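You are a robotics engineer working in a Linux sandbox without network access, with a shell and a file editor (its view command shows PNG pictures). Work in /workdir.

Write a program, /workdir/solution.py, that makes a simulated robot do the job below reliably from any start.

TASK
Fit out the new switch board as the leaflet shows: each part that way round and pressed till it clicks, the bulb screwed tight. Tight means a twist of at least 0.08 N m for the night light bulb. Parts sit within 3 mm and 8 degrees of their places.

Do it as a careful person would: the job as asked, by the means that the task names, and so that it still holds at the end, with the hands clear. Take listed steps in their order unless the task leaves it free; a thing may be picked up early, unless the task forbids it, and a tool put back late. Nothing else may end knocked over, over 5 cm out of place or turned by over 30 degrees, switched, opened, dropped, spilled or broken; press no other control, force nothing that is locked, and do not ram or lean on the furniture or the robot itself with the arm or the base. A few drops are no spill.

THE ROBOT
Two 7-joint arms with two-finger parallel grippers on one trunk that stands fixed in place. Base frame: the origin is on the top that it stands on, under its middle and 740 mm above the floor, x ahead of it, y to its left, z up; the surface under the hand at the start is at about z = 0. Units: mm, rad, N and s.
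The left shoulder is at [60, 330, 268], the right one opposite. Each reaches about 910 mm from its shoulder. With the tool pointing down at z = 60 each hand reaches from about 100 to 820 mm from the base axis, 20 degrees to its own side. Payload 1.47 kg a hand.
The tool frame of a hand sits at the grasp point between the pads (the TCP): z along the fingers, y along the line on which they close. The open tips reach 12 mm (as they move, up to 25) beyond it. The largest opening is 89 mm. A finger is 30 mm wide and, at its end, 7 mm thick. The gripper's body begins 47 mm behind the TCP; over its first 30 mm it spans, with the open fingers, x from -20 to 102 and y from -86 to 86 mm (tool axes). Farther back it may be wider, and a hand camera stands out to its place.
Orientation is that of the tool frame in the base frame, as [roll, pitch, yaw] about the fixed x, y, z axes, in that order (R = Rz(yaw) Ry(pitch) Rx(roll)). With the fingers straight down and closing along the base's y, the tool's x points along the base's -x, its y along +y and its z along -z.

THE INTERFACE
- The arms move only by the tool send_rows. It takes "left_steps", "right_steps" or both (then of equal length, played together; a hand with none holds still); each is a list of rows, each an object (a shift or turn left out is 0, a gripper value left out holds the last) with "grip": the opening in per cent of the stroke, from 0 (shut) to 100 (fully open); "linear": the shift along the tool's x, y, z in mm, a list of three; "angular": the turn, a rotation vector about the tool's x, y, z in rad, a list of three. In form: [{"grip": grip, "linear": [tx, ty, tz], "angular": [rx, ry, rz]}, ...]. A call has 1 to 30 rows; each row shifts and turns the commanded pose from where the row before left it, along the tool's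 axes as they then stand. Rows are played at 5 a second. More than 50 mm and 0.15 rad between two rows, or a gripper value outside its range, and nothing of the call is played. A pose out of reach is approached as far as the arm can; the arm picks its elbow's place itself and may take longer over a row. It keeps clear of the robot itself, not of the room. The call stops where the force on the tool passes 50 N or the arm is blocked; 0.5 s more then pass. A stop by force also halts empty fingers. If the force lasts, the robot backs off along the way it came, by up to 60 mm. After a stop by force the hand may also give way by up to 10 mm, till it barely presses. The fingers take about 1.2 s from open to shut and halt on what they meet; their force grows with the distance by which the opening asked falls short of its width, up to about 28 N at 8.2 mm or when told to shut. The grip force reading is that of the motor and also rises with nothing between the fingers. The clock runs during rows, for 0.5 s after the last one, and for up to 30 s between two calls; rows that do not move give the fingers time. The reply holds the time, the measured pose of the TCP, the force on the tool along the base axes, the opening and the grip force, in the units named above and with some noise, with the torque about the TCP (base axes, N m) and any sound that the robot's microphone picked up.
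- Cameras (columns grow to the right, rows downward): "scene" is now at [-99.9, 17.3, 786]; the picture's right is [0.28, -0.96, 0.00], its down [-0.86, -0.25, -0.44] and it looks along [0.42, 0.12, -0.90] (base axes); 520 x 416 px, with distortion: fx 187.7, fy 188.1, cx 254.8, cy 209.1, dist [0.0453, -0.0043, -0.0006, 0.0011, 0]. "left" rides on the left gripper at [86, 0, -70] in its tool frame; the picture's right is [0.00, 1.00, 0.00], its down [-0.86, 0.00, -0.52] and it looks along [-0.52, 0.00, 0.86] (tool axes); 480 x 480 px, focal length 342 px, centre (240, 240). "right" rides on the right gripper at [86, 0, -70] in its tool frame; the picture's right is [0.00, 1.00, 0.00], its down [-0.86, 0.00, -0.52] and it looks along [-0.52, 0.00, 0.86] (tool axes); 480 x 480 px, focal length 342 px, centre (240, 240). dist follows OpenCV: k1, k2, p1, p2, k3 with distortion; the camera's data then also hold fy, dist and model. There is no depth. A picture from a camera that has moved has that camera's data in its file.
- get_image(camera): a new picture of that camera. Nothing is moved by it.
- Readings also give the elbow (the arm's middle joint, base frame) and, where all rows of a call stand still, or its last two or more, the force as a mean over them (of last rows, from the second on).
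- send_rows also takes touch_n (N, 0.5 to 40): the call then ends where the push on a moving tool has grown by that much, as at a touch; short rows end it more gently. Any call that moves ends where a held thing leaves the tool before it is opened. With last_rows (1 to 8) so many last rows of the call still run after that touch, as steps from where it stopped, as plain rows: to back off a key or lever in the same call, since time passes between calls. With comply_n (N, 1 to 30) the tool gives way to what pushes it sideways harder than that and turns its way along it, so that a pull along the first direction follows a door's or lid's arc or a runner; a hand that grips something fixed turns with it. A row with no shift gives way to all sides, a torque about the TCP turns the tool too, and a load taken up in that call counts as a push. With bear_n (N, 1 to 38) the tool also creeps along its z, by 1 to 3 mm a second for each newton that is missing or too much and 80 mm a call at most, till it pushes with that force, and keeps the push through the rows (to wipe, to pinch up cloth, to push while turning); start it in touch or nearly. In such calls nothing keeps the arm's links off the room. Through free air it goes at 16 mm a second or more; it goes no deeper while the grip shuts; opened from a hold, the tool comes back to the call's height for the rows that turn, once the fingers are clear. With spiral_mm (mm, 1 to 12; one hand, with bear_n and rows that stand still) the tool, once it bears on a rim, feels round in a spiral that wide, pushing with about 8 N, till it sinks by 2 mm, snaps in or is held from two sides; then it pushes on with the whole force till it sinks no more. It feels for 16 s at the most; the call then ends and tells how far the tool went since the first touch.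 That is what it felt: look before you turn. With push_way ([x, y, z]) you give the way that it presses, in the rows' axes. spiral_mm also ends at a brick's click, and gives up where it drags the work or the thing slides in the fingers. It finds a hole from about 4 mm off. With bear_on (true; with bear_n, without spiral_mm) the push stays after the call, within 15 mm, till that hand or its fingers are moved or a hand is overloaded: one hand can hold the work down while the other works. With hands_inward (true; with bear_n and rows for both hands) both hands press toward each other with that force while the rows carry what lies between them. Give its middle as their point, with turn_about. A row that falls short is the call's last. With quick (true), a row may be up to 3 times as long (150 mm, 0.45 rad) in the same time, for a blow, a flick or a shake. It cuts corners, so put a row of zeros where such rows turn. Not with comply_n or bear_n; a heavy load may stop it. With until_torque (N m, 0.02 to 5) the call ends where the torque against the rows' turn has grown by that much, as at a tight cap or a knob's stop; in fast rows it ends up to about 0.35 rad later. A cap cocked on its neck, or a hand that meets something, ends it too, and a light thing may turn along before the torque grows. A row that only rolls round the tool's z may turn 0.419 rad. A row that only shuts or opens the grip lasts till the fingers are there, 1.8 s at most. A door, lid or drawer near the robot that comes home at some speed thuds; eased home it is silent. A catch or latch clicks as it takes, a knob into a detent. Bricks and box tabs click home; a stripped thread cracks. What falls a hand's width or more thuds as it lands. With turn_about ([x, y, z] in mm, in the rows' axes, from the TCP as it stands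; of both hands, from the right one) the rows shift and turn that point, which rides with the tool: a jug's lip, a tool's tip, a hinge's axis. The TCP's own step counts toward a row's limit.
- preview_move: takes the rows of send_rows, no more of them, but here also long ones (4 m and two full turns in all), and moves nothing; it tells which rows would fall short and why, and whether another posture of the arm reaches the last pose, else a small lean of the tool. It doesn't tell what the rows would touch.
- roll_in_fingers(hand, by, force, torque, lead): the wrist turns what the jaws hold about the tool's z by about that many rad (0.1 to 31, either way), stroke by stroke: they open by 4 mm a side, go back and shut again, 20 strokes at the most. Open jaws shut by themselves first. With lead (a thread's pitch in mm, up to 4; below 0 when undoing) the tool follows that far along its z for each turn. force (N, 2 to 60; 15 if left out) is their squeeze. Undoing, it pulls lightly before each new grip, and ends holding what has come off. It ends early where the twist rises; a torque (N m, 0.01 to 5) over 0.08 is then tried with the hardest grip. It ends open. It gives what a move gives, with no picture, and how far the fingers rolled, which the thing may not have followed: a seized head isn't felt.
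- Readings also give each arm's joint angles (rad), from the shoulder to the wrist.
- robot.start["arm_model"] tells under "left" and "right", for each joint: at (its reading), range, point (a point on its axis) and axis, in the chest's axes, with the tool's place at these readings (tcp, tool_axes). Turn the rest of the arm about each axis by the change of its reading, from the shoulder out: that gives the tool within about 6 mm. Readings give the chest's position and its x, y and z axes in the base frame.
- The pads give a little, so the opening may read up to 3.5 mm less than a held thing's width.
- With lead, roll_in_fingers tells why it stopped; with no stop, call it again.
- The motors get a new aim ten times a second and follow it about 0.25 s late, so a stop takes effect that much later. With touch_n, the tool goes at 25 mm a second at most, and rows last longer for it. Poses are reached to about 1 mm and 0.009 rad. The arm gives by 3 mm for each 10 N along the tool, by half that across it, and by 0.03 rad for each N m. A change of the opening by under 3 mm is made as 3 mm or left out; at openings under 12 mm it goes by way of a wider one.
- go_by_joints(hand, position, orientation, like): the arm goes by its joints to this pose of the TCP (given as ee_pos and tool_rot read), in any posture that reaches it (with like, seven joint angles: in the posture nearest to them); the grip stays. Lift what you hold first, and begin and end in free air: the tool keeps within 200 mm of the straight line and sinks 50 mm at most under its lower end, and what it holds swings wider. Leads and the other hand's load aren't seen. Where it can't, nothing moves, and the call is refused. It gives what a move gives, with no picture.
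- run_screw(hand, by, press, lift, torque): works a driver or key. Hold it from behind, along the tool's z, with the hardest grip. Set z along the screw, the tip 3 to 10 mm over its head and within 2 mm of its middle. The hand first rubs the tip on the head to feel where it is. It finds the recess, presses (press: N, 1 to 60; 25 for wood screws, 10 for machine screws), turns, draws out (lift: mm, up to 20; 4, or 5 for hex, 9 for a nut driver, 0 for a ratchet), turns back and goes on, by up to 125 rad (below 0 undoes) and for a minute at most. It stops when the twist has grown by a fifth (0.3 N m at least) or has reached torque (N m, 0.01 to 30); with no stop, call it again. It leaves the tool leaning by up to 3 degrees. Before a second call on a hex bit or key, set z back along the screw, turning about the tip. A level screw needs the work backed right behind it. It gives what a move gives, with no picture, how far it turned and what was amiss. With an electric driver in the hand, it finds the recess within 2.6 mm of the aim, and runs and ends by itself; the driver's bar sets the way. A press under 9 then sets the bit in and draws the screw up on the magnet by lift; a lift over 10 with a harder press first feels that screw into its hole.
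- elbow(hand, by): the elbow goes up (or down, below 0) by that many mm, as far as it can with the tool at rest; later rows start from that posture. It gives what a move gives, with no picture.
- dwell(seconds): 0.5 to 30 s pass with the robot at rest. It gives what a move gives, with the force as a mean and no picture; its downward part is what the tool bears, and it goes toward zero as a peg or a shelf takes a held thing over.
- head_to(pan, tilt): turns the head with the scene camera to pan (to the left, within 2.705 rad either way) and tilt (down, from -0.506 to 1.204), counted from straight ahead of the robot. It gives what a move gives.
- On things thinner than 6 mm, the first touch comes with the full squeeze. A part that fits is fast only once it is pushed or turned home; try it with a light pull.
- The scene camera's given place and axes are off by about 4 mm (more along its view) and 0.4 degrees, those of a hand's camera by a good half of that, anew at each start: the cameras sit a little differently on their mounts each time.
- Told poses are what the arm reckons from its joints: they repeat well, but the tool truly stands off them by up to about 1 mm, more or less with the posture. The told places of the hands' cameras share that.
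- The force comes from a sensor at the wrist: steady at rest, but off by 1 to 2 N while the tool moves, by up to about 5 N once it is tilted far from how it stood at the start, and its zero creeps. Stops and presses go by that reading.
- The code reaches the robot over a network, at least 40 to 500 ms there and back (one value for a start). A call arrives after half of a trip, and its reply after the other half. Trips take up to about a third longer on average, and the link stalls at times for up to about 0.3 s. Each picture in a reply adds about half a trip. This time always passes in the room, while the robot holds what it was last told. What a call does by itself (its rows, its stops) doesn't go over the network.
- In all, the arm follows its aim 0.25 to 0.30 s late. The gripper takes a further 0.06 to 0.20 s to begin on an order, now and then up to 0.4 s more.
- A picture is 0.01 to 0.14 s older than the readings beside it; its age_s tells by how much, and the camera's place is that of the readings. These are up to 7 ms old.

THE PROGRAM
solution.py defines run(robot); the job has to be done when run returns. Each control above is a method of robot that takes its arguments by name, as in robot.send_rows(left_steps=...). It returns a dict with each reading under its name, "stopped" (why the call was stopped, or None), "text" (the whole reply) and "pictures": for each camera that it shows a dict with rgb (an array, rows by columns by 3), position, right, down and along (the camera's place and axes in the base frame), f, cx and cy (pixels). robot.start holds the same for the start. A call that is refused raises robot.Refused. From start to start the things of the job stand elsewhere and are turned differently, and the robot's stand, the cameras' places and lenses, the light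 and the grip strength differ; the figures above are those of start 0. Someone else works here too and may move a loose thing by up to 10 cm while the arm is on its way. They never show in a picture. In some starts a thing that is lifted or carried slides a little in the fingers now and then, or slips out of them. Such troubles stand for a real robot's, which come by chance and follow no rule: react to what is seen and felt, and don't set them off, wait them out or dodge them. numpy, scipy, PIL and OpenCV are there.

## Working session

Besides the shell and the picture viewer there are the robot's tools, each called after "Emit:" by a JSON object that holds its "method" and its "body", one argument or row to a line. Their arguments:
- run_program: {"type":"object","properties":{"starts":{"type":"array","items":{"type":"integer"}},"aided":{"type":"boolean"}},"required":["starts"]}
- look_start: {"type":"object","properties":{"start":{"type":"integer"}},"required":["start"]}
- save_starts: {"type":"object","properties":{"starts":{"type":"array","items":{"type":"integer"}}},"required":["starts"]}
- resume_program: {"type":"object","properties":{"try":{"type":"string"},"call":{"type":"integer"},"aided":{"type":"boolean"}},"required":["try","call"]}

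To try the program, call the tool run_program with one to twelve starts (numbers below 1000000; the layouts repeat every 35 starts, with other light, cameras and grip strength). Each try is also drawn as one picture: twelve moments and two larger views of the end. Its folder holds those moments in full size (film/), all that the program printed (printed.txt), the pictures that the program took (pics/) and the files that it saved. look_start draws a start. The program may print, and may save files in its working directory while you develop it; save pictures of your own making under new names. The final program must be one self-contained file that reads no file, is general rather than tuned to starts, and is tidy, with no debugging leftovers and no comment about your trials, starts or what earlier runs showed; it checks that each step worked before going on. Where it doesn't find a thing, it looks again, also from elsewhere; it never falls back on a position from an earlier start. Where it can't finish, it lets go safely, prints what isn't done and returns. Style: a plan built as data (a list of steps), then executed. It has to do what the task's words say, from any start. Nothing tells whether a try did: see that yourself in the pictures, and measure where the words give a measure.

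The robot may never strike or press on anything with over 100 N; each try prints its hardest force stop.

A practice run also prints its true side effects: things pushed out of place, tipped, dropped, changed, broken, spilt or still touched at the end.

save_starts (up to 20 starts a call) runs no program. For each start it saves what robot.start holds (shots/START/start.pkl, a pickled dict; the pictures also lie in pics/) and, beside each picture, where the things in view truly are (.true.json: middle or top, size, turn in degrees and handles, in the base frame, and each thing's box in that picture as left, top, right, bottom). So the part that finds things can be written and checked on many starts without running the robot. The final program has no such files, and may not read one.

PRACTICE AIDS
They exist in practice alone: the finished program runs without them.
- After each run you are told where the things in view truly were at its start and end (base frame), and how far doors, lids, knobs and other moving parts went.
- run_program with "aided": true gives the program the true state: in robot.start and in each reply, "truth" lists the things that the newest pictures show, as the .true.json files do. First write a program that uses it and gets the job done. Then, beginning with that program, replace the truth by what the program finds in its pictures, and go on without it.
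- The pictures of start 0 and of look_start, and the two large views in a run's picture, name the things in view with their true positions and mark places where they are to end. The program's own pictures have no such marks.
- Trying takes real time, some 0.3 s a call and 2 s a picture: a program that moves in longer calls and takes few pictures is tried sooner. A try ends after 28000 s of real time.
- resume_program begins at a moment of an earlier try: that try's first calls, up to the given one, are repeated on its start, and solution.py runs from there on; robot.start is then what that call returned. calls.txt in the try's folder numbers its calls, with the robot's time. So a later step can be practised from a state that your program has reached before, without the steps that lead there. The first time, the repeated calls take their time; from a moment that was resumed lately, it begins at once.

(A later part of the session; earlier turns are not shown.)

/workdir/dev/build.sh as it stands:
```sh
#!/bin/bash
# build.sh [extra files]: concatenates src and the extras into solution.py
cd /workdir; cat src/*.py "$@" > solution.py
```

```bash
cd /workdir && cat src/j_fitter.py
```

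```text
# ---------------------------------------------------------------------------- fitting the parts

HARDEST_PRESS = 38.0
BULB_TORQUE, BULB_LEAD, BULB_OPENING = 0.125, 3.0, 38.0
SNUG = (0.5, 0.2, 0.5, 0, 0.003, 0)         # how far a part may be off in the fingers, along the tool's axes
SLID = (3, 0.2, 3, 0, 0.03, 0)              # the same once it has slid
IN_SEAT = (0.5, 0.5, 2, 0.02, 0.02, 0.01)


class Fitter(Scout):
    """Carries the parts to their seats and makes them fast."""

    def __init__(self, robot):
        super().__init__(robot)
        self.move = None        # the move under way
        self.imprint = None     # how the load looked when it was gripped

    # ------------------------------------------------------------ picking up and putting down

    def confirm(self, thing):
        """From the hand that hovers over a thing, see that it still lies there, and just where."""
        view = self.hand.look()
        spread = (3, 3, 0.3, 0, 0, 0.1) if lies_flat(thing) else TUMBLED
        pose, rating = refit(view, thing, self.room, 6)
        if rating.shown < 0.3:
            return
        if rating.edges < 0.45 or math.dist(Thing(thing.kind, pose).middle, thing.middle) > 5:
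            self.room.lose(thing)
            raise Trouble(f"the {thing.kind.name} is not where it was")
        thing.pose = refine([*self.close_views, view], thing.kind.shape, thing.pose, spread, self.room.others(thing))

    def take_hold(self, thing):
        """See how a thing sits in the fingers that have just closed on it."""
        hand, shape, others, tool = self.hand, thing.kind.shape, self.room.others(thing), self.hand.pose
        meant, seen = inverse(self.move.grip), inverse(tool) @ thing.pose
        middle = carry(meant, shape.middle)
        offset = (carry(seen, shape.middle) - middle) * (1, 0, 1)
        pose = tool @ shift(*offset) @ about(middle, rotation_vector(seen @ self.move.grip) * Y) @ meant
        view = hand.look()
        across = np.outer(np.arange(-2.5, 3, 0.5), unit(np.cross(tool[:3, 1], thing.middle - view.eye)))
        pose = scan([view], shape, [pose], across, 0.5, others)[0][1]
        thing.pose = refine([view], shape, pose, SNUG, others, frame=tool)
        say('took', twist(inverse(tool @ seen) @ thing.pose), rate(view, shape, thing.pose, others))
        hand.load, hand.hold, self.imprint = thing, inverse(tool) @ thing.pose, imprint(view, thing, others)

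    def pick(self, thing, move):
        hand, self.move = self.use(move.hand), move
        hand.travel(move.source.hover)
        hand.set_opening(STROKE)
        self.confirm(thing)
        hand.set_opening(move.source.opening)
        grip = thing.pose @ move.grip
        if not (hand.glide(shift(z=HOVER - 10) @ grip) and hand.glide(grip, touch_n=TOUCH)):
            raise Trouble(f"the fingers met something on their way to the {thing.kind.name}")
        hand.set_opening(0)
        if not move.width - (10 if abs(move.grip[2, 1]) > 0.9 else 3.5) < hand.opening < move.width + 2.5:
            hand.set_opening(move.source.opening)
            raise Trouble(f"the fingers did not close squarely on the {thing.kind.name}")
        self.take_hold(thing)
        if not hand.rise(15, touch_n=15):
            self.check_load()
            self.lower(move.source.opening)
            raise Trouble(f"the {thing.kind.name} does not come up")
        hand.rise(HOVER - 15)
        self.check_load()

    def check_load(self):
        hand = self.hand
        if hand.opening < min(self.move.width - 10, 0.6 * self.move.width):
            thing, hand.load = hand.load, None
            self.room.lose(thing)
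            raise Trouble(f"the {thing.kind.name} has slipped out of the fingers")

    def let_go(self, opening):
        hand = self.hand
        hand.set_opening(opening)
        hand.load = None
        hand.rise(HOVER)

    def lower(self, opening):
        """Set the load down on whatever is under it."""
        self.hand.rise(-self.hand.load.bottom - 2, touch_n=4)
        self.let_go(opening)

    def put_down(self, end):
        """Set the load down at one end of the move."""
        hand = self.hand
        hand.travel(end.hover)
        self.check_load()
        self.see_hold(hand.look())
        hand.glide(shift(z=20) @ end.pose @ inverse(hand.hold), touch_n=TOUCH)
        hand.glide(shift(z=-1) @ end.pose @ inverse(hand.hold), touch_n=4)
        self.let_go(end.opening)

    def set_aside(self, thing):
        """Lay a thing on a free spot, the right way up if it will stand so; tells whether that could be done."""
        room, kind = self.room, thing.kind
        spots = room.spots()
        space = np.minimum(room.space(spots), room.inset(spots) - 30) - kind.shape.radius
        cost = crowding(space - 15, 80) + np.linalg.norm(spots - thing.middle, axis=1) / 600
        cost += np.min([hand.awkwardness(spots) + hand.awkwardness(room.board.middle) for hand in self.hands], 0)
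        for _ in range(3):
            spot = spots[cost.argmin()]
            cost[np.linalg.norm(spots - spot, axis=1) < 150] = math.inf
            for rest in ([] if kind in (FUSE, BULB) else [UPRIGHT]) + [kind.rests[0], ON_SIDE, ON_END]:
                goals = [lying(kind, rest, spot, yaw) for yaw in np.radians(np.arange(0, 360, 60))]
                move = plan_move(room, self.hands, thing, goals)
                if move:
                    self.pick(thing, move)
                    self.put_down(move.target)
                    return True
        return False

    def shove(self, thing):
        """Push a thing into the open with the shut fingers."""
        hand, hover, first, last = plan_shove(self.room, self.hands, thing)
        self.use(hand).set_opening(0)
        hand.travel(hover)
        if hand.glide(first, touch_n=TOUCH):
            hand.glide(last, step=3, touch_n=TOUCH)
            thing.pose = shift(*(hand.pose - first)[:2, 3]) @ thing.pose
            hand.glide(shift(*0.1 * (first - last)[:3, 3]) @ hand.aim)
        hand.rise(HOVER)

    def make_room(self, thing):
        """Get a thing out of an awkward place: lay it aside, or else a neighbour of it, or else push it away."""
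        room = self.room
        if self.troubled(thing.middle) < 4 and self.set_aside(thing):
            return
        for other in room.loose():
            if other is not thing and other in room.things and separation(other, thing) < 25:
                other = self.inspect(other)
                if other and self.set_aside(other):
                    return
        if thing in room.things:
            self.shove(thing)

    def fetch(self, kind, seat):
        """Pick up a part with a grip that will do for its seat, first moving it or others if need be."""
        room = self.room
        for _ in range(6):
            thing, seated = self.find(kind), Thing(kind, room.board.pose @ seat)
            in_the_way = [other for other in room.loose() if other is not thing and separation(other, seated) < 8]
            pointer_unseen = kind is KNOB and thing.pose[2, 2] < 0.9
            if in_the_way:
                thing = self.inspect(in_the_way[0])
            elif self.troubled(thing.middle) < 2 and not pointer_unseen:
                move = plan_move(room, self.hands, thing, twins(kind, seated.pose))
                if move:
                    self.pick(thing, move)
                    return thing
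            if thing:
                self.make_room(thing)
        raise Trouble(f"the {kind.name} cannot be gripped so that it goes into its seat")

    # ------------------------------------------------------------ setting in

    def see_hold(self, view):
        """See whether the load has slid in the fingers, and where to."""
        def agreement(pose):
            distance, angle = gap(pose @ shift(*self.imprint.middle), thing.pose @ shift(*self.imprint.middle))
            return np.divide(*edges_found(view, self.imprint, pose)) - 0.003 * distance - 0.3 * angle

        hand, thing = self.hand, self.hand.load
        tool = hand.pose
        poses = [about(thing.middle, tool[:3, 1] * angle) @ thing.pose for angle in np.radians(np.arange(-24, 25, 4))]
        found = scan([view], self.imprint, poses, disc(18, 1.5, tool[:3, 0], tool[:3, 2]), 1.5)
        slid = max((refine([view], self.imprint, pose, SLID, frame=tool) for _, pose in found), key=agreement)
        say('agree %.2f %.2f' % (agreement(thing.pose), agreement(slid)), twist(inverse(thing.pose) @ slid), len(self.imprint.edge))
        if agreement(slid) > agreement(thing.pose) + 0.08:
            thing.pose, hand.hold = slid, inverse(tool) @ slid

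    def stands_out(self, view, thing, most):
        """By how much, up to most, a part is seen to stand out of its seat; None if it is not seen there."""
        shape, others = thing.kind.shape, self.room.others(thing)
        lifts = np.vstack([disc(1, 1) + Z * z for z in np.arange(-1, most + 1)])
        pose = refine([view], shape, scan([view], shape, [thing.pose], lifts, 1, others)[0][1], IN_SEAT, others)
        rating = rate(view, shape, pose, others)
        say('stands', rating, twist(inverse(thing.pose) @ pose))
        return pose[2, 3] - thing.pose[2, 3] if rating.match > 0.35 else None

    def see_seat(self, view, seat):
        """Measure where the board is, most exactly at this seat."""
        pose, rating = refit(view, self.room.board, self.room, 5, (2, 2, 1.5, 0.003, 0.003, 0.006))
        if rating.edges > 0.4:
            self.room.set_board(levelled(pose, seat[:3, 3] + 15 * Z))

    def has_entered(self, seat):
        """Whether the load, as it was last seen to sit in the fingers, stands straight and well down in its seat."""
        thing = self.hand.load
        off = inverse(self.room.board.pose @ seat) @ thing.pose
        say('entered', twist(off))
        return off[2, 3] < thing.kind.entry - 2.5 and off[2, 2] > 0.98

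    def line_up(self, seat, height, within):
        """Bring the load to a height over its seat."""
        hand = self.hand
        goal = shift(z=height) @ self.room.board.pose @ seat
        for lift in (0, 0.6, 0, 0.6):
            if not hand.glide(shift(z=lift) @ goal @ inverse(hand.hold), touch_n=TOUCH):
                self.check_load()
                raise Trouble(f"the {hand.load.kind.name} met something over its seat")
            if math.dist(hand.load.pose[:2, 3], goal[:2, 3]) < within:
                break

    def push_in(self, seat):
        """From over its seat, push the load in as far as the grip allows; tells whether it has gone in."""
        hand, kind, clicks = self.hand, self.hand.load.kind, self.link.clicks
        for height in (kind.entry + 8, kind.entry + 2.5):
            self.check_load()
            view = hand.look()
            self.see_hold(view)
            self.see_seat(view, seat)
            self.line_up(seat, height, 0.25 * (height - kind.entry))
        for _ in range(2):
            hand.bear(min(8, kind.push), comply_n=3)
        if not self.has_entered(seat):
            hand.bear(min(12, 2 * kind.push), spiral_mm=3)
        for force in (16, 24, 30):
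            if force <= kind.push and self.link.clicks == clicks and self.has_entered(seat):
                hand.bear(force, comply_n=3)
        if self.link.clicks == clicks:
            self.check_load()
            self.see_hold(hand.look())
        return self.link.clicks > clicks or self.has_entered(seat)

    def seat(self, thing, seat):
        thing.seat, thing.pose = seat, self.room.board.pose @ seat

    def set_in(self, kind, seat):
        """Fetch a part, push it into its seat, and let go."""
        thing = self.fetch(kind, seat)
        hand, room, move = self.hand, self.room, self.move
        seat = min(twins(kind, seat), key=lambda twin: gap(room.board.pose @ twin, move.target.pose)[1])
        hand.travel(move.target.hover)
        for _ in range(2):
            if self.push_in(seat):
                self.let_go(move.target.opening)
                self.seat(thing, seat)
                return thing
            hand.rise(30)
        raise Trouble(f"the {kind.name} does not go into its seat")

    def reach_down(self, point, lines, opening):
        """Hover, fingers down and closing along one of the lines, over a point; gives the tool's pose there."""
        options = []
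        for hand, line in itertools.product(self.hands, lines):
            tool = axes(line, -Z, point)
            cost, posture = hand.reach([shift(z=HOVER) @ tool, tool], opening)
            if np.isfinite(cost):
                cost += crowding(self.room.gaps(carry_balls(tool, hand_balls(opening)[-20:])).min() - 5, 30)
                options.append((cost + 3 * (hand is not self.hand) + 0.2 * abs(posture[6]), hand, tool, posture))
        if not options:
            raise Trouble("no hand can reach the part from above")
        _, hand, tool, posture = cheapest(options)
        self.use(hand).travel(posture)
        return tool

    def hover_over(self, thing, point, lines, opening):
        """Hover over a point of a part that stands in its seat; gives the tool's pose at the point."""
        lines = [thing.pose[:3, :3] @ line for line in lines]
        tool = self.reach_down(carry(thing.pose, point), lines, STROKE)
        self.hand.set_opening(STROKE)
        view = self.hand.look()
        self.see_seat(view, thing.seat)
        if self.stands_out(view, thing, thing.kind.entry) is None:
            self.room.lose(thing)
            raise Trouble(f"the {thing.kind.name} does not stand in its seat")
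        self.hand.set_opening(opening)
        tool[:3, 3] = carry(thing.pose, point)
        return tool

    def press(self, thing):
        """Press on a part with the finger tips till it clicks; gives how far it still stands out of its seat."""
        point, line, opening = thing.kind.press
        tool = self.hover_over(thing, point + Z * tip_reach(opening), (line, -line), opening)
        hand, clicks = self.hand, self.link.clicks
        hand.glide(shift(z=thing.kind.entry + 8) @ tool)
        hand.glide(tool, touch_n=TOUCH)
        for force in (15, 24, 32, HARDEST_PRESS, HARDEST_PRESS):
            if self.link.clicks == clicks:
                hand.bear(force, comply_n=3)
        height = hand.pose[2, 3] - tool[2, 3]
        hand.rise(HOVER)
        return height

    def fit(self, kind, place):
        """Set a part in its seat and press it till it clicks."""
        clicks = self.link.clicks
        thing = self.set_in(kind, shift(*place))
        if self.link.clicks == clicks and abs(self.press(thing)) > (2.0 if self.link.clicks == clicks else 3.5):
            thing.seat = None
            raise Trouble(f"the {kind.name} did not click home")

    def screw_in(self, kind, place, depth):
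        """Stand the bulb in its holder and turn it, down by the depth of its thread, till it is tight."""
        thing = self.set_in(kind, shift(*place) @ shift(z=depth))
        lines = [heading(angle) for angle in np.radians(np.arange(0, 360, 45))]
        for _ in range(3):
            tool = self.hover_over(thing, 50 * Z, lines, BULB_OPENING)
            tight = self.hand.glide(tool, touch_n=TOUCH) and any(self.roll(12.0) for _ in range(3))
            self.let_go(BULB_OPENING)
            self.hand.set_opening(STROKE)
            self.seat(thing, shift(*place))
            height = self.stands_out(self.hand.look(), thing, depth + 2)
            if height is None:
                break
            if tight and height < 3:
                return
            self.seat(thing, shift(*place) @ shift(z=height))
        self.room.lose(thing)
        raise Trouble(f"the {kind.name} does not come tight")

    def roll(self, angle):
        """Turn the bulb between the fingers; tells whether it has come tight."""
        hand = self.hand
        reply = hand.act("roll_in_fingers", hand=hand.side, by=angle, torque=BULB_TORQUE, lead=BULB_LEAD)
        hand.aim = hand.pose
        return "torque asked for" in reply["text"]

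    # ------------------------------------------------------------ ending

    def check(self):
        """See from above, with the hands well clear, that every part sits in its seat."""
        room, eyes = self.room, []
        doubtful = [thing for thing in room.things if thing.seat is not None]
        while doubtful and len(eyes) < 3:
            view = self.look_at(room.board.middle, BOARD_LOOK, eyes)
            eyes.append(view.eye)
            self.see_seat(view, UPRIGHT)
            doubtful = [thing for thing in doubtful if self.stands_out(view, thing, 2) is None]
        if doubtful:
            raise Trouble("not seen in its seat: " + ", ".join(thing.kind.name for thing in doubtful))

    def back_off(self):
        """After a trouble: lift the hand clear and put back what it holds."""
        hand = self.hand
        self.bad_places.append(self.move.source.pose[:3, 3] if hand.load else hand.pose[:3, 3])
        if hand.pose[2, 3] < 110:
            hand.rise(HOVER)
        try:
            if hand.load:
                self.check_load()
                self.put_down(self.move.source)
        finally:
            if hand.load:
                self.lower(self.move.source.opening)


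def separation(a, b):
    """How near a's edges come to b, or to the way down to it."""
    points = carry(inverse(b.pose) @ a.pose, a.kind.shape.edge)
    return min(b.kind.shape.distance(points - b.pose[2, :3] * height).min() for height in (0, 25, 50))
```

```bash
cd /workdir && cat src/k_plan.py src/i_scout.py; dev/build.sh dev/wrap.py; python3 -c "import solution"
```

```text
# ---------------------------------------------------------------------------- the plan

ATTEMPTS = 7


@dataclass
class Step:
    what: str
    action: object
    arguments: tuple = ()


# The leaflet's steps in its order; the places are those of the parts' own origins, in the board's frame.
FITTING = [
    Step("fit the circuit breaker", Fitter.fit, (BREAKER, (-88, BACK_ROW, POCKET_FLOOR))),
    Step("fit the left fuse carrier", Fitter.fit, (FUSE, (-33, BACK_ROW, 36))),
    Step("fit the right fuse carrier", Fitter.fit, (FUSE, (14, BACK_ROW, 36))),
    Step("fit the left switch module", Fitter.fit, (SWITCH, (-85, FRONT_ROW, POCKET_FLOOR))),
    Step("fit the right switch module", Fitter.fit, (SWITCH, (-43, FRONT_ROW, POCKET_FLOOR))),
    Step("fit the socket module", Fitter.fit, (SOCKET, (12, FRONT_ROW, POCKET_FLOOR))),
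    Step("fit the fan speed module", Fitter.fit, (FAN, (78, FRONT_ROW, POCKET_FLOOR))),
    Step("fit the face frame", Fitter.fit, (FRAME, (0, FRONT_ROW, 22))),
    Step("fit the fan speed knob", Fitter.fit, (KNOB, (78, FRONT_ROW, 41))),
    Step("screw in the night light bulb", Fitter.screw_in, (BULB, (78, BACK_ROW, 26), 9.0)),
]
PLAN = [
    Step("find the board and the leaflet", Fitter.get_bearings),
    Step("find the parts", Fitter.survey),
    *FITTING,
    Step("check the board", Fitter.check),
]


def carry_out(fitter, step):
    """Attempt a step until it works; tells whether it did."""
    for _ in range(ATTEMPTS):
        try:
            step.action(fitter, *step.arguments)
            return True
        except Trouble as trouble:
            print(f"{step.what}: {trouble}")
        try:
            fitter.back_off()
        except Trouble as trouble:
            print(f"backing off: {trouble}")
    return False


def run(robot):
    fitter = Fitter(robot)
    for number, step in enumerate(PLAN):
        if not carry_out(fitter, step):
            print("Not done:", "; ".join(step.what for step in PLAN[number:]))
            return
    print("The switch board is fitted out.")
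# ---------------------------------------------------------------------------- looking round

CLOSE_LOOK, BOARD_LOOK, WIDE_LOOK = 185.0, 330.0, 440.0     # distances of the camera
SLANTS = {0.43: 0.0, 0.15: 0.5, 0.75: 1.0}                  # angles of the line of sight, and what they cost


def viewpoint(target, distance, azimuth, slant):
    """The pose of the tool from which its camera has the target a little above the picture's middle."""
    sight = heading(azimuth) * math.sin(slant) - Z * math.cos(slant)
    return axes(heading(azimuth), sight, target - distance * sight) @ turn(-0.11 * X) @ inverse(CAMERA)


class Scout:
    """Moves the cameras about and keeps the picture of the room up to date."""

    def __init__(self, robot):
        self.link, self.room = Link(robot), Room()
        left, right = (Hand(self.link, self.room, side) for side in ("left", "right"))
        left.other, right.other = right, left
        self.hand = left            # the hand at work
        self.close_views = []       # the latest close looks at a part
        self.bad_places = []        # where an attempt has failed

    @property
    def hands(self):
        return self.hand, self.hand.other

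    def use(self, hand):
        """Make room for a hand by parking the other."""
        hand.other.travel(hand.other.parking)
        self.hand = hand
        return hand

    def best_viewpoint(self, hand, target, distance, shunned):
        """The cost of a look at the target and the posture for it, away from the shunned places of the eye."""
        options, best = [], (math.inf, None)
        for azimuth, (slant, cost) in itertools.product(np.radians(np.arange(0, 360, 45)), SLANTS.items()):
            tool = viewpoint(target, distance, azimuth, slant)
            eye = carry(tool, CAMERA[:3, 3])
            sight = np.linspace(target, eye, 12)[2:-2]
            cost += sum(8 * max(1 - math.dist(unit(eye - target), unit(other - target)) / 0.7, 0) for other in shunned)
            cost += 8 * (self.room.space(sight, self.room.loose()).min() < 8)
            options.append((cost, tool, np.column_stack([sight, np.full(len(sight), 25)])))
        for cost, tool, sight in sorted(options, key=lambda option: option[0]):
            if cost + 0.5 < best[0]:
                effort, posture = hand.reach([tool])
                if np.isfinite(effort):
                    arms = np.vstack([hand.arm.balls(posture)[hand.arm.link < 5], hand.other.balls(hand.other.parking)])
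                    cost += effort + 8 * (ball_gaps(sight, arms).min() < 0)
                    best = cheapest([best, (cost, posture)])
        return best

    def look_at(self, target, distance, shunned=(), hands=None):
        """Take a picture of a place with the hand that is best suited."""
        best = (math.inf, None, None)
        for farther, hand in itertools.product((1.0, 1.4), hands or self.hands):
            cost = 5 * (farther - 1) + 3 * (hand is not self.hand) + hand.awkwardness(self.room.board.middle)
            if cost + 0.5 < best[0]:
                effort, posture = self.best_viewpoint(hand, target, distance * farther, shunned)
                best = cheapest([best, (cost + effort, hand, posture)])
        if best[1] is None:
            raise Trouble("no camera can be brought over the place")
        hand = self.use(best[1])
        hand.travel(best[2])
        hand.set_opening(STROKE)
        return hand.look()

    def scene_view(self):
        picture = self.link.picture("scene")
        view = View(picture, told_camera(picture))
        view.block_out(np.vstack([hand.balls() for hand in self.hands]))
        self.room.judge_colours(view)
        return view

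    def glimpse_board(self):
        """Find roughly where the board is, turning the head and the hands if need be; gives the hands' views."""
        room = self.room
        views = [self.scene_view()] + [hand.look() for hand in self.hands]
        for hand in self.hands:
            hand.rise(max(room.unknown + 70 - hand.pose[2, 3], 0))
        for swing in (0, 0.7, -1.4, 0.7):
            if swing:
                self.turn_cameras(swing)
                views = [self.scene_view()]
            views += [hand.look() for hand in self.hands]
            board = find_board(views, room)
            if board and board.match > 0.25:
                room.set_board(board.pose)
                return views[-2:]
        raise Trouble("the board is not in sight")

    def turn_cameras(self, angle):
        for hand in self.hands:
            hand.glide(about(carry(hand.aim, 40 * X), Z * angle) @ hand.aim, touch_n=TOUCH)
        if "head pan, tilt" in self.link.reading:
            pan, tilt = self.link.reading["head pan, tilt"]
            self.link.call("head_to", pan=float(np.clip(pan + angle, -2.7, 2.7)), tilt=tilt)

    def get_bearings(self):
        """Find the board and the leaflet, keeping the hands above anything that may stand on the bench."""
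        room = self.room
        views, board = self.glimpse_board(), room.board
        for hand in self.hands:
            hand.choose_parking()
        self.use(min(self.hands, key=lambda hand: hand.awkwardness(board.middle)
                     + math.dist(hand.arm.shoulder, board.middle) / 500))
        view = self.look_at(carry(board.pose, (0, 40, 20)), WIDE_LOOK + 30)
        board = find_board([view], room)
        if board is None or board.match < 0.5:
            raise Trouble("the board is not where it seemed to be")
        room.set_board(board.pose)
        views = [view, *views, self.scene_view()]
        leaflet = find_leaflet(views, room)
        if leaflet.match < 0.15:
            raise Trouble("the leaflet is not in sight")
        leaflet.pose = refine(views[:-1], LEAFLET.shape, leaflet.pose, FLAT, room.things)
        room.things.append(leaflet)
        room.unknown = 80.0
        notice(view, room)

    def sweep(self, around, enough):
        """Look over the bench, from a place outward, until enough has been found."""
        room = self.room
        spots = room.spots()
        spots = spots[room.space(spots, room.others(*room.loose([LEAFLET]))) > 10]
        wanted = np.exp(-np.sum((spots - around) ** 2, 1) / 380 ** 2)
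        nearness = np.exp(-np.sum((spots[:, None] - spots) ** 2, -1) / 130 ** 2)
        eyes = []
        for _ in range(10):
            if enough():
                return
            k = (nearness @ wanted * wanted ** 0.2).argmax()
            wanted *= 1 - 0.8 * nearness[k]
            try:
                view = self.look_at(spots[k], WIDE_LOOK, [eye for eye in eyes if math.dist(eye, spots[k]) < 520])
            except Trouble:
                continue
            review(view, room)
            notice(view, room)
            eyes.append(view.eye)
            seen = [view.shows(spots + offset, room.loose([LEAFLET])) for offset in (25 * X, -25 * X, 25 * Y, -25 * Y)]
            wanted[np.all(seen, 0) & (np.linalg.norm(spots - view.eye, axis=1) < 620)] *= 0.03

    def survey(self):
        """Find where the parts lie."""
        room = self.room
        self.sweep(room.board.middle, lambda: not room.missing([thing for thing in room.loose() if thing.zoom < 0.4]))
        room.unknown = 0.0

    def inspect(self, thing):
        """Look closely at what seems to be this thing, from more sides while it is in doubt; gives what it is."""
        room, hands = self.room, self.hands
        views = self.close_views = []
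        from_behind = [thing.middle + 100 * Z - 30 * thing.pose[:3, 2]] * int(thing.pose[2, 2] < 0.7)
        try:
            while len(views) < 4:
                distance = max(CLOSE_LOOK, 2.3 * thing.kind.shape.radius)
                views.append(self.look_at(thing.middle, distance, [view.eye for view in views] or from_behind, hands))
                hands = [self.hand]
                review(views[-1], room, [thing])
                room.forget(thing)
                if strange_pixels(views[-1], room)[views[-1].cover([thing])].mean() < 0.1 and thing.zoom > 0.5 \
                        and refit(views[-1], thing, room, 6)[1].match < 0.3:
                    room.lose(thing)
                    notice(views[-1], room)
                    return None
                best, *others = identify(views, thing, room)
                thing = best.thing
                room.things.append(thing)
                rival = next((guess.score for guess in others if not alike(guess.thing, thing)), 0)
                plain = lies_flat(thing) and not self.troubled(thing.middle)
                sure = thing.match > 0.7 - 0.05 * len(views) and best.score > 1.08 * rival
                if sure and (plain or len(views) > 1) or thing.match < 0.2 + 0.07 * len(views):
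                    break
        except Trouble:
            if not views:
                thing.match = 0.0
        if thing.match < 0.45:
            room.forget(thing)
            room.mirages.append(thing.middle)
            return None
        notice(views[-1], room)
        return thing

    def troubled(self, place):
        """How many attempts have failed near a place."""
        return sum(math.dist(place[:2], other[:2]) < 60 for other in self.bad_places)

    def find(self, kind):
        """A loose part of this kind, seen from close by."""
        room = self.room
        for _ in range(6):
            if not room.loose([kind]):
                self.sweep(room.board.middle if room.lost_at is None else room.lost_at, lambda: room.loose([kind]))
            if room.loose([kind]):
                thing = max(room.loose([kind]), key=lambda thing: thing.match - self.troubled(thing.middle))
            else:
                thing = min(room.loose(), key=lambda thing: thing.zoom * thing.match, default=None)
            thing = thing and self.inspect(thing)
            if thing and thing.kind is kind:
                room.lost_at = None
                return thing
        raise Trouble(f"the {kind.name} is nowhere to be seen")
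```

Emit:
{"method": "run_program", "body": {
  "starts": [10,28,5,13,31,17],
  "aided": true
}}

```text
start 10: the program ran to its end; ended at 731 s after 384 calls; force stops 0; side effects: none; picture: runs/017_start10/film.png
truly, at the start (base frame, mm): small circuit breaker middle [177.0, -221.0, 17.0], turned 2.0 degrees; fuse carrier middle [83.0, -85.0, 10.0], turned 90.0 degrees; fuse carrier middle [44.0, 90.0, 10.0], turned -10.0 degrees; switch module middle [144.0, -42.0, 12.0], turned -61.0 degrees; switch module middle [332.0, -372.0, 12.0], turned -87.0 degrees; socket module middle [438.0, -387.0, 15.0], turned -179.0 degrees; fan speed module middle [530.0, -339.0, 21.0], turned 177.0 degrees; face frame middle [655.0, -468.0, 8.0], turned -30.0 degrees; fan speed knob middle [389.0, -468.0, 9.0], turned 32.0 degrees; night light bulb middle [241.0, -126.0, 12.0], turned -61.0 degrees; switch board leaflet middle [592.0, -108.0, 133.0], turned -47.0 degrees; parts block middle [240.0, 57.0, 12.0], turned -45.0 degrees
truly, at the end (base frame, mm): small circuit breaker middle [337.0, -104.0, 34.0], turned -45.0 degrees; fuse carrier middle [410.0, -176.0, 41.0], turned -45.0 degrees; fuse carrier middle [376.0, -143.0, 41.0], turned 135.0 degrees; switch module middle [283.0, -163.0, 27.0], turned -45.0 degrees; switch module middle [313.0, -193.0, 27.0], turned -45.0 degrees; socket module middle [351.0, -231.0, 25.0], turned -45.0 degrees; fan speed module middle [398.0, -278.0, 31.0], turned -45.0 degrees; face frame middle [343.0, -223.0, 30.0], turned -45.0 degrees; fan speed knob middle [398.0, -278.0, 49.0], turned -41.0 degrees; night light bulb middle [455.0, -221.0, 54.0], turned -61.0 degrees; switch board leaflet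 middle [592.0, -108.0, 133.0], turned -47.0 degrees; parts block middle [240.0, 57.0, 12.0], turned -45.0 degrees
The switch board is fitted out.

start 28: the program ran to its end; ended at 658 s after 341 calls; force stops 0; side effects: none; picture: runs/017_start28/film.png
truly, at the start (base frame, mm): small circuit breaker middle [497.0, 383.0, 17.0], turned -57.0 degrees; fuse carrier middle [348.0, 316.0, 10.0], turned 160.0 degrees; fuse carrier middle [441.0, 324.0, 16.0], turned 32.0 degrees; switch module middle [400.0, 33.0, 12.0], turned 176.0 degrees; switch module middle [607.0, 455.0, 12.0], turned -121.0 degrees; socket module middle [103.0, 140.0, 15.0], turned -10.0 degrees; fan speed module middle [300.0, -5.0, 21.0], turned 121.0 degrees; face frame middle [123.0, -125.0, 8.0], turned -72.0 degrees; fan speed knob middle [267.0, 304.0, 9.0], turned -34.0 degrees; night light bulb middle [549.0, 207.0, 12.0], turned 13.0 degrees; switch board leaflet middle [595.0, -30.0, 133.0], turned -138.0 degrees; parts block middle [636.0, 271.0, 12.0], turned -122.0 degrees
truly, at the end (base frame, mm): small circuit breaker middle [462.0, 228.0, 34.0], turned -135.0 degrees; fuse carrier middle [423.0, 189.0, 42.0], turned -135.0 degrees; fuse carrier middle [390.0, 156.0, 41.0], turned -135.0 degrees; switch module middle [403.0, 283.0, 28.0], turned -135.0 degrees; switch module middle [373.0, 253.0, 27.0], turned -134.0 degrees; socket module middle [334.0, 214.0, 25.0], turned 45.0 degrees; fan speed module middle [288.0, 168.0, 31.0], turned -135.0 degrees; face frame middle [343.0, 223.0, 30.0], turned -135.0 degrees; fan speed knob middle [288.0, 168.0, 49.0], turned -136.0 degrees; night light bulb middle [344.0, 111.0, 54.0], turned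 17.0 degrees; switch board leaflet middle [595.0, -30.0, 133.0], turned -138.0 degrees; parts block middle [636.0, 271.0, 12.0], turned -122.0 degrees
The switch board is fitted out.

start 5: the program ran to its end; ended at 656 s after 348 calls; force stops 0; side effects: none; picture: runs/017_start5/film.png
truly, at the start (base frame, mm): small circuit breaker middle [533.0, 474.0, 17.0], turned -111.0 degrees; fuse carrier middle [238.0, 292.0, 10.0], turned 93.0 degrees; fuse carrier middle [571.0, 234.0, 10.0], turned -21.0 degrees; switch module middle [391.0, 342.0, 12.0], turned 133.0 degrees; switch module middle [632.0, 492.0, 12.0], turned -174.0 degrees; socket module middle [479.0, 167.0, 15.0], turned 105.0 degrees; fan speed module middle [159.0, 73.0, 21.0], turned 77.0 degrees; face frame middle [157.0, -72.0, 8.0], turned -135.0 degrees; fan speed knob middle [230.0, -104.0, 9.0], turned 82.0 degrees; night light bulb middle [334.0, 405.0, 12.0], turned 91.0 degrees; switch board leaflet middle [508.0, -71.0, 133.0], turned -129.0 degrees; parts block middle [552.0, 325.0, 12.0], turned -135.0 degrees
truly, at the end (base frame, mm): small circuit breaker middle [391.0, 228.0, 34.0], turned -135.0 degrees; fuse carrier middle [319.0, 156.0, 41.0], turned -135.0 degrees; fuse carrier middle [353.0, 189.0, 41.0], turned 45.0 degrees; switch module middle [332.0, 283.0, 27.0], turned -135.0 degrees; switch module middle [303.0, 253.0, 27.0], turned -135.0 degrees; socket module middle [264.0, 214.0, 25.0], turned -135.0 degrees; fan speed module middle [217.0, 168.0, 31.0], turned -135.0 degrees; face frame middle [272.0, 223.0, 30.0], turned -135.0 degrees; fan speed knob middle [217.0, 168.0, 49.0], turned -135.0 degrees; night light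 bulb middle [274.0, 111.0, 54.0], turned -5.0 degrees; switch board leaflet middle [508.0, -71.0, 133.0], turned -129.0 degrees; parts block middle [552.0, 325.0, 12.0], turned -135.0 degrees
The switch board is fitted out.

start 13: the program ran to its end; ended at 680 s after 304 calls; force stops 0; side effects: none; picture: runs/017_start13/film.png
truly, at the start (base frame, mm): small circuit breaker middle [286.0, 429.0, 17.0], turned -67.0 degrees; fuse carrier middle [574.0, 508.0, 10.0], turned -106.0 degrees; fuse carrier middle [311.0, 189.0, 27.0], turned 123.0 degrees; switch module middle [310.0, 314.0, 12.0], turned 64.0 degrees; switch module middle [562.0, 398.0, 12.0], turned 3.0 degrees; socket module middle [252.0, -23.0, 15.0], turned -38.0 degrees; fan speed module middle [424.0, 48.0, 21.0], turned -137.0 degrees; face frame middle [171.0, 185.0, 8.0], turned 43.0 degrees; fan speed knob middle [232.0, 63.0, 9.0], turned -8.0 degrees; night light bulb middle [476.0, 337.0, 12.0], turned 71.0 degrees; switch board leaflet middle [675.0, 78.0, 133.0], turned -134.0 degrees; parts block middle [622.0, 325.0, 12.0], turned -135.0 degrees
truly, at the end (base frame, mm): small circuit breaker middle [462.0, 228.0, 34.0], turned -135.0 degrees; fuse carrier middle [423.0, 189.0, 41.0], turned 45.0 degrees; fuse carrier middle [390.0, 156.0, 41.0], turned 45.0 degrees; switch module middle [373.0, 253.0, 27.0], turned -135.0 degrees; switch module middle [403.0, 283.0, 27.0], turned -135.0 degrees; socket module middle [334.0, 214.0, 25.0], turned 45.0 degrees; fan speed module middle [288.0, 168.0, 31.0], turned -135.0 degrees; face frame middle [343.0, 223.0, 30.0], turned -135.0 degrees; fan speed knob middle [288.0, 168.0, 49.0], turned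 -133.0 degrees; night light bulb middle [344.0, 111.0, 54.0], turned -169.0 degrees; switch board leaflet middle [675.0, 78.0, 133.0], turned -134.0 degrees; parts block middle [622.0, 325.0, 12.0], turned -135.0 degrees
The switch board is fitted out.

start 31: the program ran to its end; ended at 717 s after 417 calls; force stops 0; side effects: none; picture: runs/017_start31/film.png
truly, at the start (base frame, mm): small circuit breaker middle [423.0, 407.0, 17.0], turned 78.0 degrees; fuse carrier middle [459.0, 519.0, 10.0], turned -25.0 degrees; fuse carrier middle [378.0, 127.0, 16.0], turned -64.0 degrees; switch module middle [522.0, 236.0, 12.0], turned -58.0 degrees; switch module middle [613.0, 254.0, 12.0], turned -171.0 degrees; socket module middle [112.0, 52.0, 15.0], turned -71.0 degrees; fan speed module middle [98.0, -45.0, 21.0], turned -152.0 degrees; face frame middle [293.0, -35.0, 8.0], turned -147.0 degrees; fan speed knob middle [150.0, 189.0, 9.0], turned -175.0 degrees; night light bulb middle [659.0, 516.0, 12.0], turned -98.0 degrees; parts block middle [587.0, 361.0, 12.0], turned -135.0 degrees; switch board leaflet middle [626.0, 51.0, 133.0], turned -134.0 degrees
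truly, at the end (base frame, mm): small circuit breaker middle [426.0, 264.0, 34.0], turned -135.0 degrees; fuse carrier middle [354.0, 191.0, 41.0], turned -135.0 degrees; fuse carrier middle [388.0, 225.0, 41.0], turned 45.0 degrees; switch module middle [338.0, 288.0, 27.0], turned -135.0 degrees; switch module middle [367.0, 318.0, 27.0], turned -135.0 degrees; socket module middle [299.0, 249.0, 27.0], turned -135.0 degrees; fan speed module middle [252.0, 203.0, 31.0], turned -135.0 degrees; face frame middle [308.0, 258.0, 30.0], turned -135.0 degrees; fan speed knob middle [252.0, 203.0, 49.0], turned -137.0 degrees; night light bulb middle [309.0, 146.0, 54.0], turned -76.0 degrees; parts block middle [587.0, 361.0, 12.0], turned -135.0 degrees; switch board leaflet middle [626.0, 51.0, 133.0], turned -134.0 degrees
The switch board is fitted out.

start 17: the program ran to its end; ended at 1053 s after 455 calls; force stops 0; side effects: none; picture: runs/017_start17/film.png
truly, at the start (base frame, mm): small circuit breaker middle [70.0, -103.0, 17.0], turned -93.0 degrees; fuse carrier middle [105.0, 170.0, 10.0], turned -13.0 degrees; fuse carrier middle [258.0, -35.0, 10.0], turned -45.0 degrees; switch module middle [416.0, -101.0, 12.0], turned 74.0 degrees; switch module middle [307.0, 73.0, 12.0], turned -109.0 degrees; socket module middle [279.0, -372.0, 15.0], turned -34.0 degrees; fan speed module middle [252.0, -477.0, 21.0], turned -46.0 degrees; face frame middle [491.0, -497.0, 8.0], turned 102.0 degrees; fan speed knob middle [318.0, -433.0, 9.0], turned -81.0 degrees; night light bulb middle [324.0, -48.0, 12.0], turned 92.0 degrees; switch board leaflet middle [609.0, -58.0, 133.0], turned -51.0 degrees; parts block middle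 [183.0, 40.0, 12.0], turned -43.0 degrees
truly, at the end (base frame, mm): small circuit breaker middle [267.0, -104.0, 34.0], turned -45.0 degrees; fuse carrier middle [339.0, -176.0, 41.0], turned -45.0 degrees; fuse carrier middle [305.0, -143.0, 41.0], turned 135.0 degrees; switch module middle [1.0, 151.0, 12.0], turned 170.0 degrees; switch module middle [212.0, -163.0, 28.0], turned -45.0 degrees; socket module middle [281.0, -231.0, 25.0], turned -45.0 degrees; fan speed module middle [327.0, -278.0, 31.0], turned -45.0 degrees; face frame middle [272.0, -223.0, 30.0], turned -45.0 degrees; fan speed knob middle [327.0, -278.0, 49.0], turned -44.0 degrees; night light bulb middle [384.0, -221.0, 54.0], turned -50.0 degrees; parts block middle [183.0, 40.0, 12.0], turned -43.0 degrees; switch board leaflet middle [609.0, -58.0, 133.0], turned -51.0 degrees
fit the left switch module: there is no clear way for the right arm
fit the right switch module: there is no clear way for the right arm
fit the right switch module: there is no clear way for the right arm
fit the right switch module: there is no clear way for the right arm
fit the right switch module: there is no clear way for the right arm
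FAILED fit the right switch module
The switch board is fitted out.
```

```bash
cd /workdir/dev && python3 sm.py 17 | head -150
```

```text
# 017_start10
   and the leaflet 21s p7  
  find the parts 41s p5  >sweep
   circuit breaker 45s p5  [r 8.4 52/38] snap@24
  eft fuse carrier 111s p10  >set_aside >shove >set_aside [r 7.4 23/23] touch [l 8.5 30/60] snap@24
  ght fuse carrier 104s p9 R13 >set_aside [r 17.4 23/23] touch [r 7.0 60/30] snap@24
  ft switch module 42s p5 R2 [r 12.1 52/38] snap@30
  ht switch module 36s p5  [r 9.3 38/52] snap@30
  he socket module 39s p5  [r 2.6 0/0] snap@24
  fan speed module 36s p5  [r 2.3 0/0] snap@24
  t the face frame 43s p6  [r 2.9 0/0] snap@24
  e fan speed knob 48s p7  [r 2.5 0/0] >press (m0.90 z1.6) touch snap@32 h-0.62
  night light bulb 162s p12  >set_aside [r 10.2 17/17] touch [r 4.3 32/60] (m0.86 z-0.2) STOP#363(the twist at the wrist rose to the torque asked fo) (m0.88 z-0.1)
  check the board 3s p1  (m0.83 z0.1) (m0.87 z0.1) (m0.86 z1.2) (m0.79 z-1.2) (m0.80 z1.7) (m0.90 z0.4) (m0.65 z1.2) (m0.82 z0.3) (m0.81 z-0.3) (m0.92 z-0.2) !!The switch board is fitted out.!!
# 017_start13
   and the leaflet 22s p7  
  find the parts 17s p1  >sweep
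   circuit breaker 51s p5  [l 8.1 52/38] snap@30
  eft fuse carrier 48s p5  [l 6.6 30/60] snap@24
  ght fuse carrier 70s p6  [l 2.6 0/0] snap@24
  ft switch module 49s p5 R1 [l 10.3 38/52] snap@24
  ht switch module 53s p5 R2 [l 10.0 38/53] snap@24
  he socket module 51s p5  [l 3.4 0/0] snap@30
  fan speed module 49s p5  [l 3.9 0/0] snap@30
  t the face frame 59s p5 R2 [l 5.0 0/0] snap@30
  e fan speed knob 59s p7  [l 3.3 0/0] >press (m0.90 z3.2) touch snap@24 h-0.39
  night light bulb 147s p8  [l 5.1 32/60] (m0.92 z-0.1) STOP#293(the twist at the wrist rose to the torque asked fo) (m0.92 z0.7)
  check the board 4s p1  (m0.84 z0.5) (m0.87 z-0.7) (m0.90 z-1.2) (m0.82 z2.0) (m0.80 z1.5) (m0.94 z0.8) (m0.76 z0.7) (m0.75 z-0.3) (m0.84 z1.6) (m0.90 z0.1) !!The switch board is fitted out.!!
# 017_start17
   and the leaflet 21s p7  
  find the parts 42s p4  >sweep
   circuit breaker 187s p17 R2 >set_aside [r 7.5 8/8] >set_aside [r 4.3 15/15] touch >set_aside [r 3.8 15/15] SLID3.1/1 [r 7.6 30/60] SLID2.7/2 snap@30
  eft fuse carrier 86s p9 R3 >set_aside [l 7.3 0/0] [l 8.0 52/38] SLID1.1/2 snap@24
  ght fuse carrier 53s p5  [r 8.7 45/45] snap@24
  ft switch module 152s p14 R1 >set_aside [r 3.4 15/15] >set_aside [r 5.8 15/15] touch [r 11.6 38/52] !!there is no clear way for the right arm!! [r 14.2 45/45] SLID3.4/1 SLID2.5/4 snap@30
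  ht switch module 181s p10  [r 11.1 39/52] !!there is no clear way for the right arm!! >set_aside [r 7.7 38/52] !!there is no clear way for the right arm!! >set_aside [r 7.7 52/38] !!there is no clear way for the right arm!! >shove >set_aside [r 8.1 53/38] !!there is no clear way for the right arm!! !!FAILED fit the right switch module!!
  he socket module 54s p5  [r 4.3 0/0] snap@30
  fan speed module 46s p5  [r 3.7 0/0] snap@30
  t the face frame 43s p5 R2 [r 3.5 0/0] SLID4.7/0 snap@24
  e fan speed knob 53s p7  [r 2.9 0/0] SPIRAL STOP#394(stopped in row 6 (right hand): it sank and bears a) >press (m0.89 z1.4) touch snap@32 h-0.49
  night light bulb 132s p8  [r 5.1 32/60] (m0.90 z-0.4) STOP#441(the twist at the wrist rose to the torque asked fo) (m0.93 z1.7)
  check the board 2s p1  (m0.79 z-0.7) (m0.83 z1.7) (m0.86 z0.3) (m0.80 z0.5) (m0.94 z0.5) (m0.80 z1.5) (m0.88 z0.1) (m0.94 z1.6) (m0.93 z0.2) !!The switch board is fitted out.!!
# 017_start28
   and the leaflet 19s p7  
  find the parts 28s p3  >sweep
   circuit breaker 49s p5 R1 [l 6.4 60/30] snap@30
  eft fuse carrier 40s p5 R1 [l 11.5 30/60] snap@16
  ght fuse carrier 74s p10  >sweep >set_aside [l 3.8 11/23] [l 6.7 30/60] snap@24
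  ft switch module 48s p5  [l 10.9 38/52] snap@30
  ht switch module 49s p5 R4 [l 9.5 38/52] snap@24
  he socket module 39s p5  [l 4.6 15/15] snap@24
  fan speed module 38s p5  [l 3.9 15/15] snap@24
  t the face frame 46s p5  [l 3.6 0/0] snap@30
  e fan speed knob 52s p7  [l 3.4 0/0] >press (m0.88 z0.9) touch snap@32 h-0.60
  night light bulb 172s p12  >set_aside [l 4.9 2/2] [l 5.6 47/45] (m0.86 z-0.2) STOP#329(the twist at the wrist rose to the torque asked fo) (m0.87 z0.4)
  check the board 4s p1  (m0.82 z-0.3) (m0.88 z-0.4) (m0.88 z1.4) (m0.76 z1.8) (m0.77 z-0.4) (m0.94 z0.7) (m0.68 z1.3) (m0.63 z0.5) (m0.74 z1.8) (m0.88 z2.8) !!The switch board is fitted out.!!
# 017_start31
   and the leaflet 19s p7  
  find the parts 35s p4  >sweep
   circuit breaker 41s p5  [l 7.3 52/38] snap@24
  eft fuse carrier 73s p9 R2 >set_aside [l 4.1 11/23] [l 7.6 53/38] snap@24
  ght fuse carrier 45s p5 R2 [l 7.3 60/30] snap@24
  ft switch module 87s p9 R9 >set_aside [l 2.6 0/0] [l 12.2 38/52] snap@30
  ht switch module 47s p5 R1 [l 12.8 52/38] snap@24
  he socket module 51s p5  [r 6.0 8/8] snap@30
  fan speed module 59s p7  >sweep [l 7.7 23/23] snap@30
  t the face frame 48s p5 R6 [l 4.0 0/0] snap@30
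  e fan speed knob 50s p7  [l 4.9 15/15] >press (m0.88 z-1.0) touch snap@32 h-0.17
  night light bulb 160s p12  >set_aside [l 1.6 2/2] touch [l 5.0 32/60] (m0.90 z-0.2) STOP#391(the twist at the wrist rose to the torque asked fo) (m0.91 z0.8)
  check the board 1s p1  (m0.86 z1.0) (m0.89 z0.6) (m0.88 z0.9) (m0.83 z-1.3) (m0.81 z-1.4) (m0.89 z3.2) (m0.85 z0.0) (m0.81 z0.4) (m0.89 z-1.1) (m0.94 z0.2) !!The switch board is fitted out.!!
# 017_start5
   and the leaflet 22s p7  
  find the parts 37s p3  >sweep
   circuit breaker 45s p5 R2 [l 6.1 38/52] snap@30
  eft fuse carrier 41s p5  [l 7.5 30/60] snap@24
  ght fuse carrier 52s p5 R2 [l 7.5 60/30] snap@24
  ft switch module 46s p5 R2 [l 11.2 38/52] snap@24
  ht switch module 48s p5 R1 [l 11.0 60/30] snap@24
  he socket module 51s p5 R5 [l 3.8 0/0] snap@30
  fan speed module 76s p7  [r 4.5 0/0] snap@24
  t the face frame 41s p5  [r 4.5 15/15] snap@24
  e fan speed knob 53s p7  [r 4.0 0/0] >press (m0.88 z1.1) touch snap@32 h-0.18
  night light bulb 140s p8  [l 5.9 32/60] (m0.87 z-0.3) STOP#330(the twist at the wrist rose to the torque asked fo) (m0.92 z0.7)
  check the board 4s p1  (m0.85 z-0.5) (m0.89 z1.6) (m0.91 z-0.6) (m0.86 z0.7) (m0.84 z0.2) (m0.93 z0.8) (m0.89 z0.3) (m0.86 z0.3) (m0.89 z1.6) (m0.94 z0.4) !!The switch board is fitted out.!!
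```

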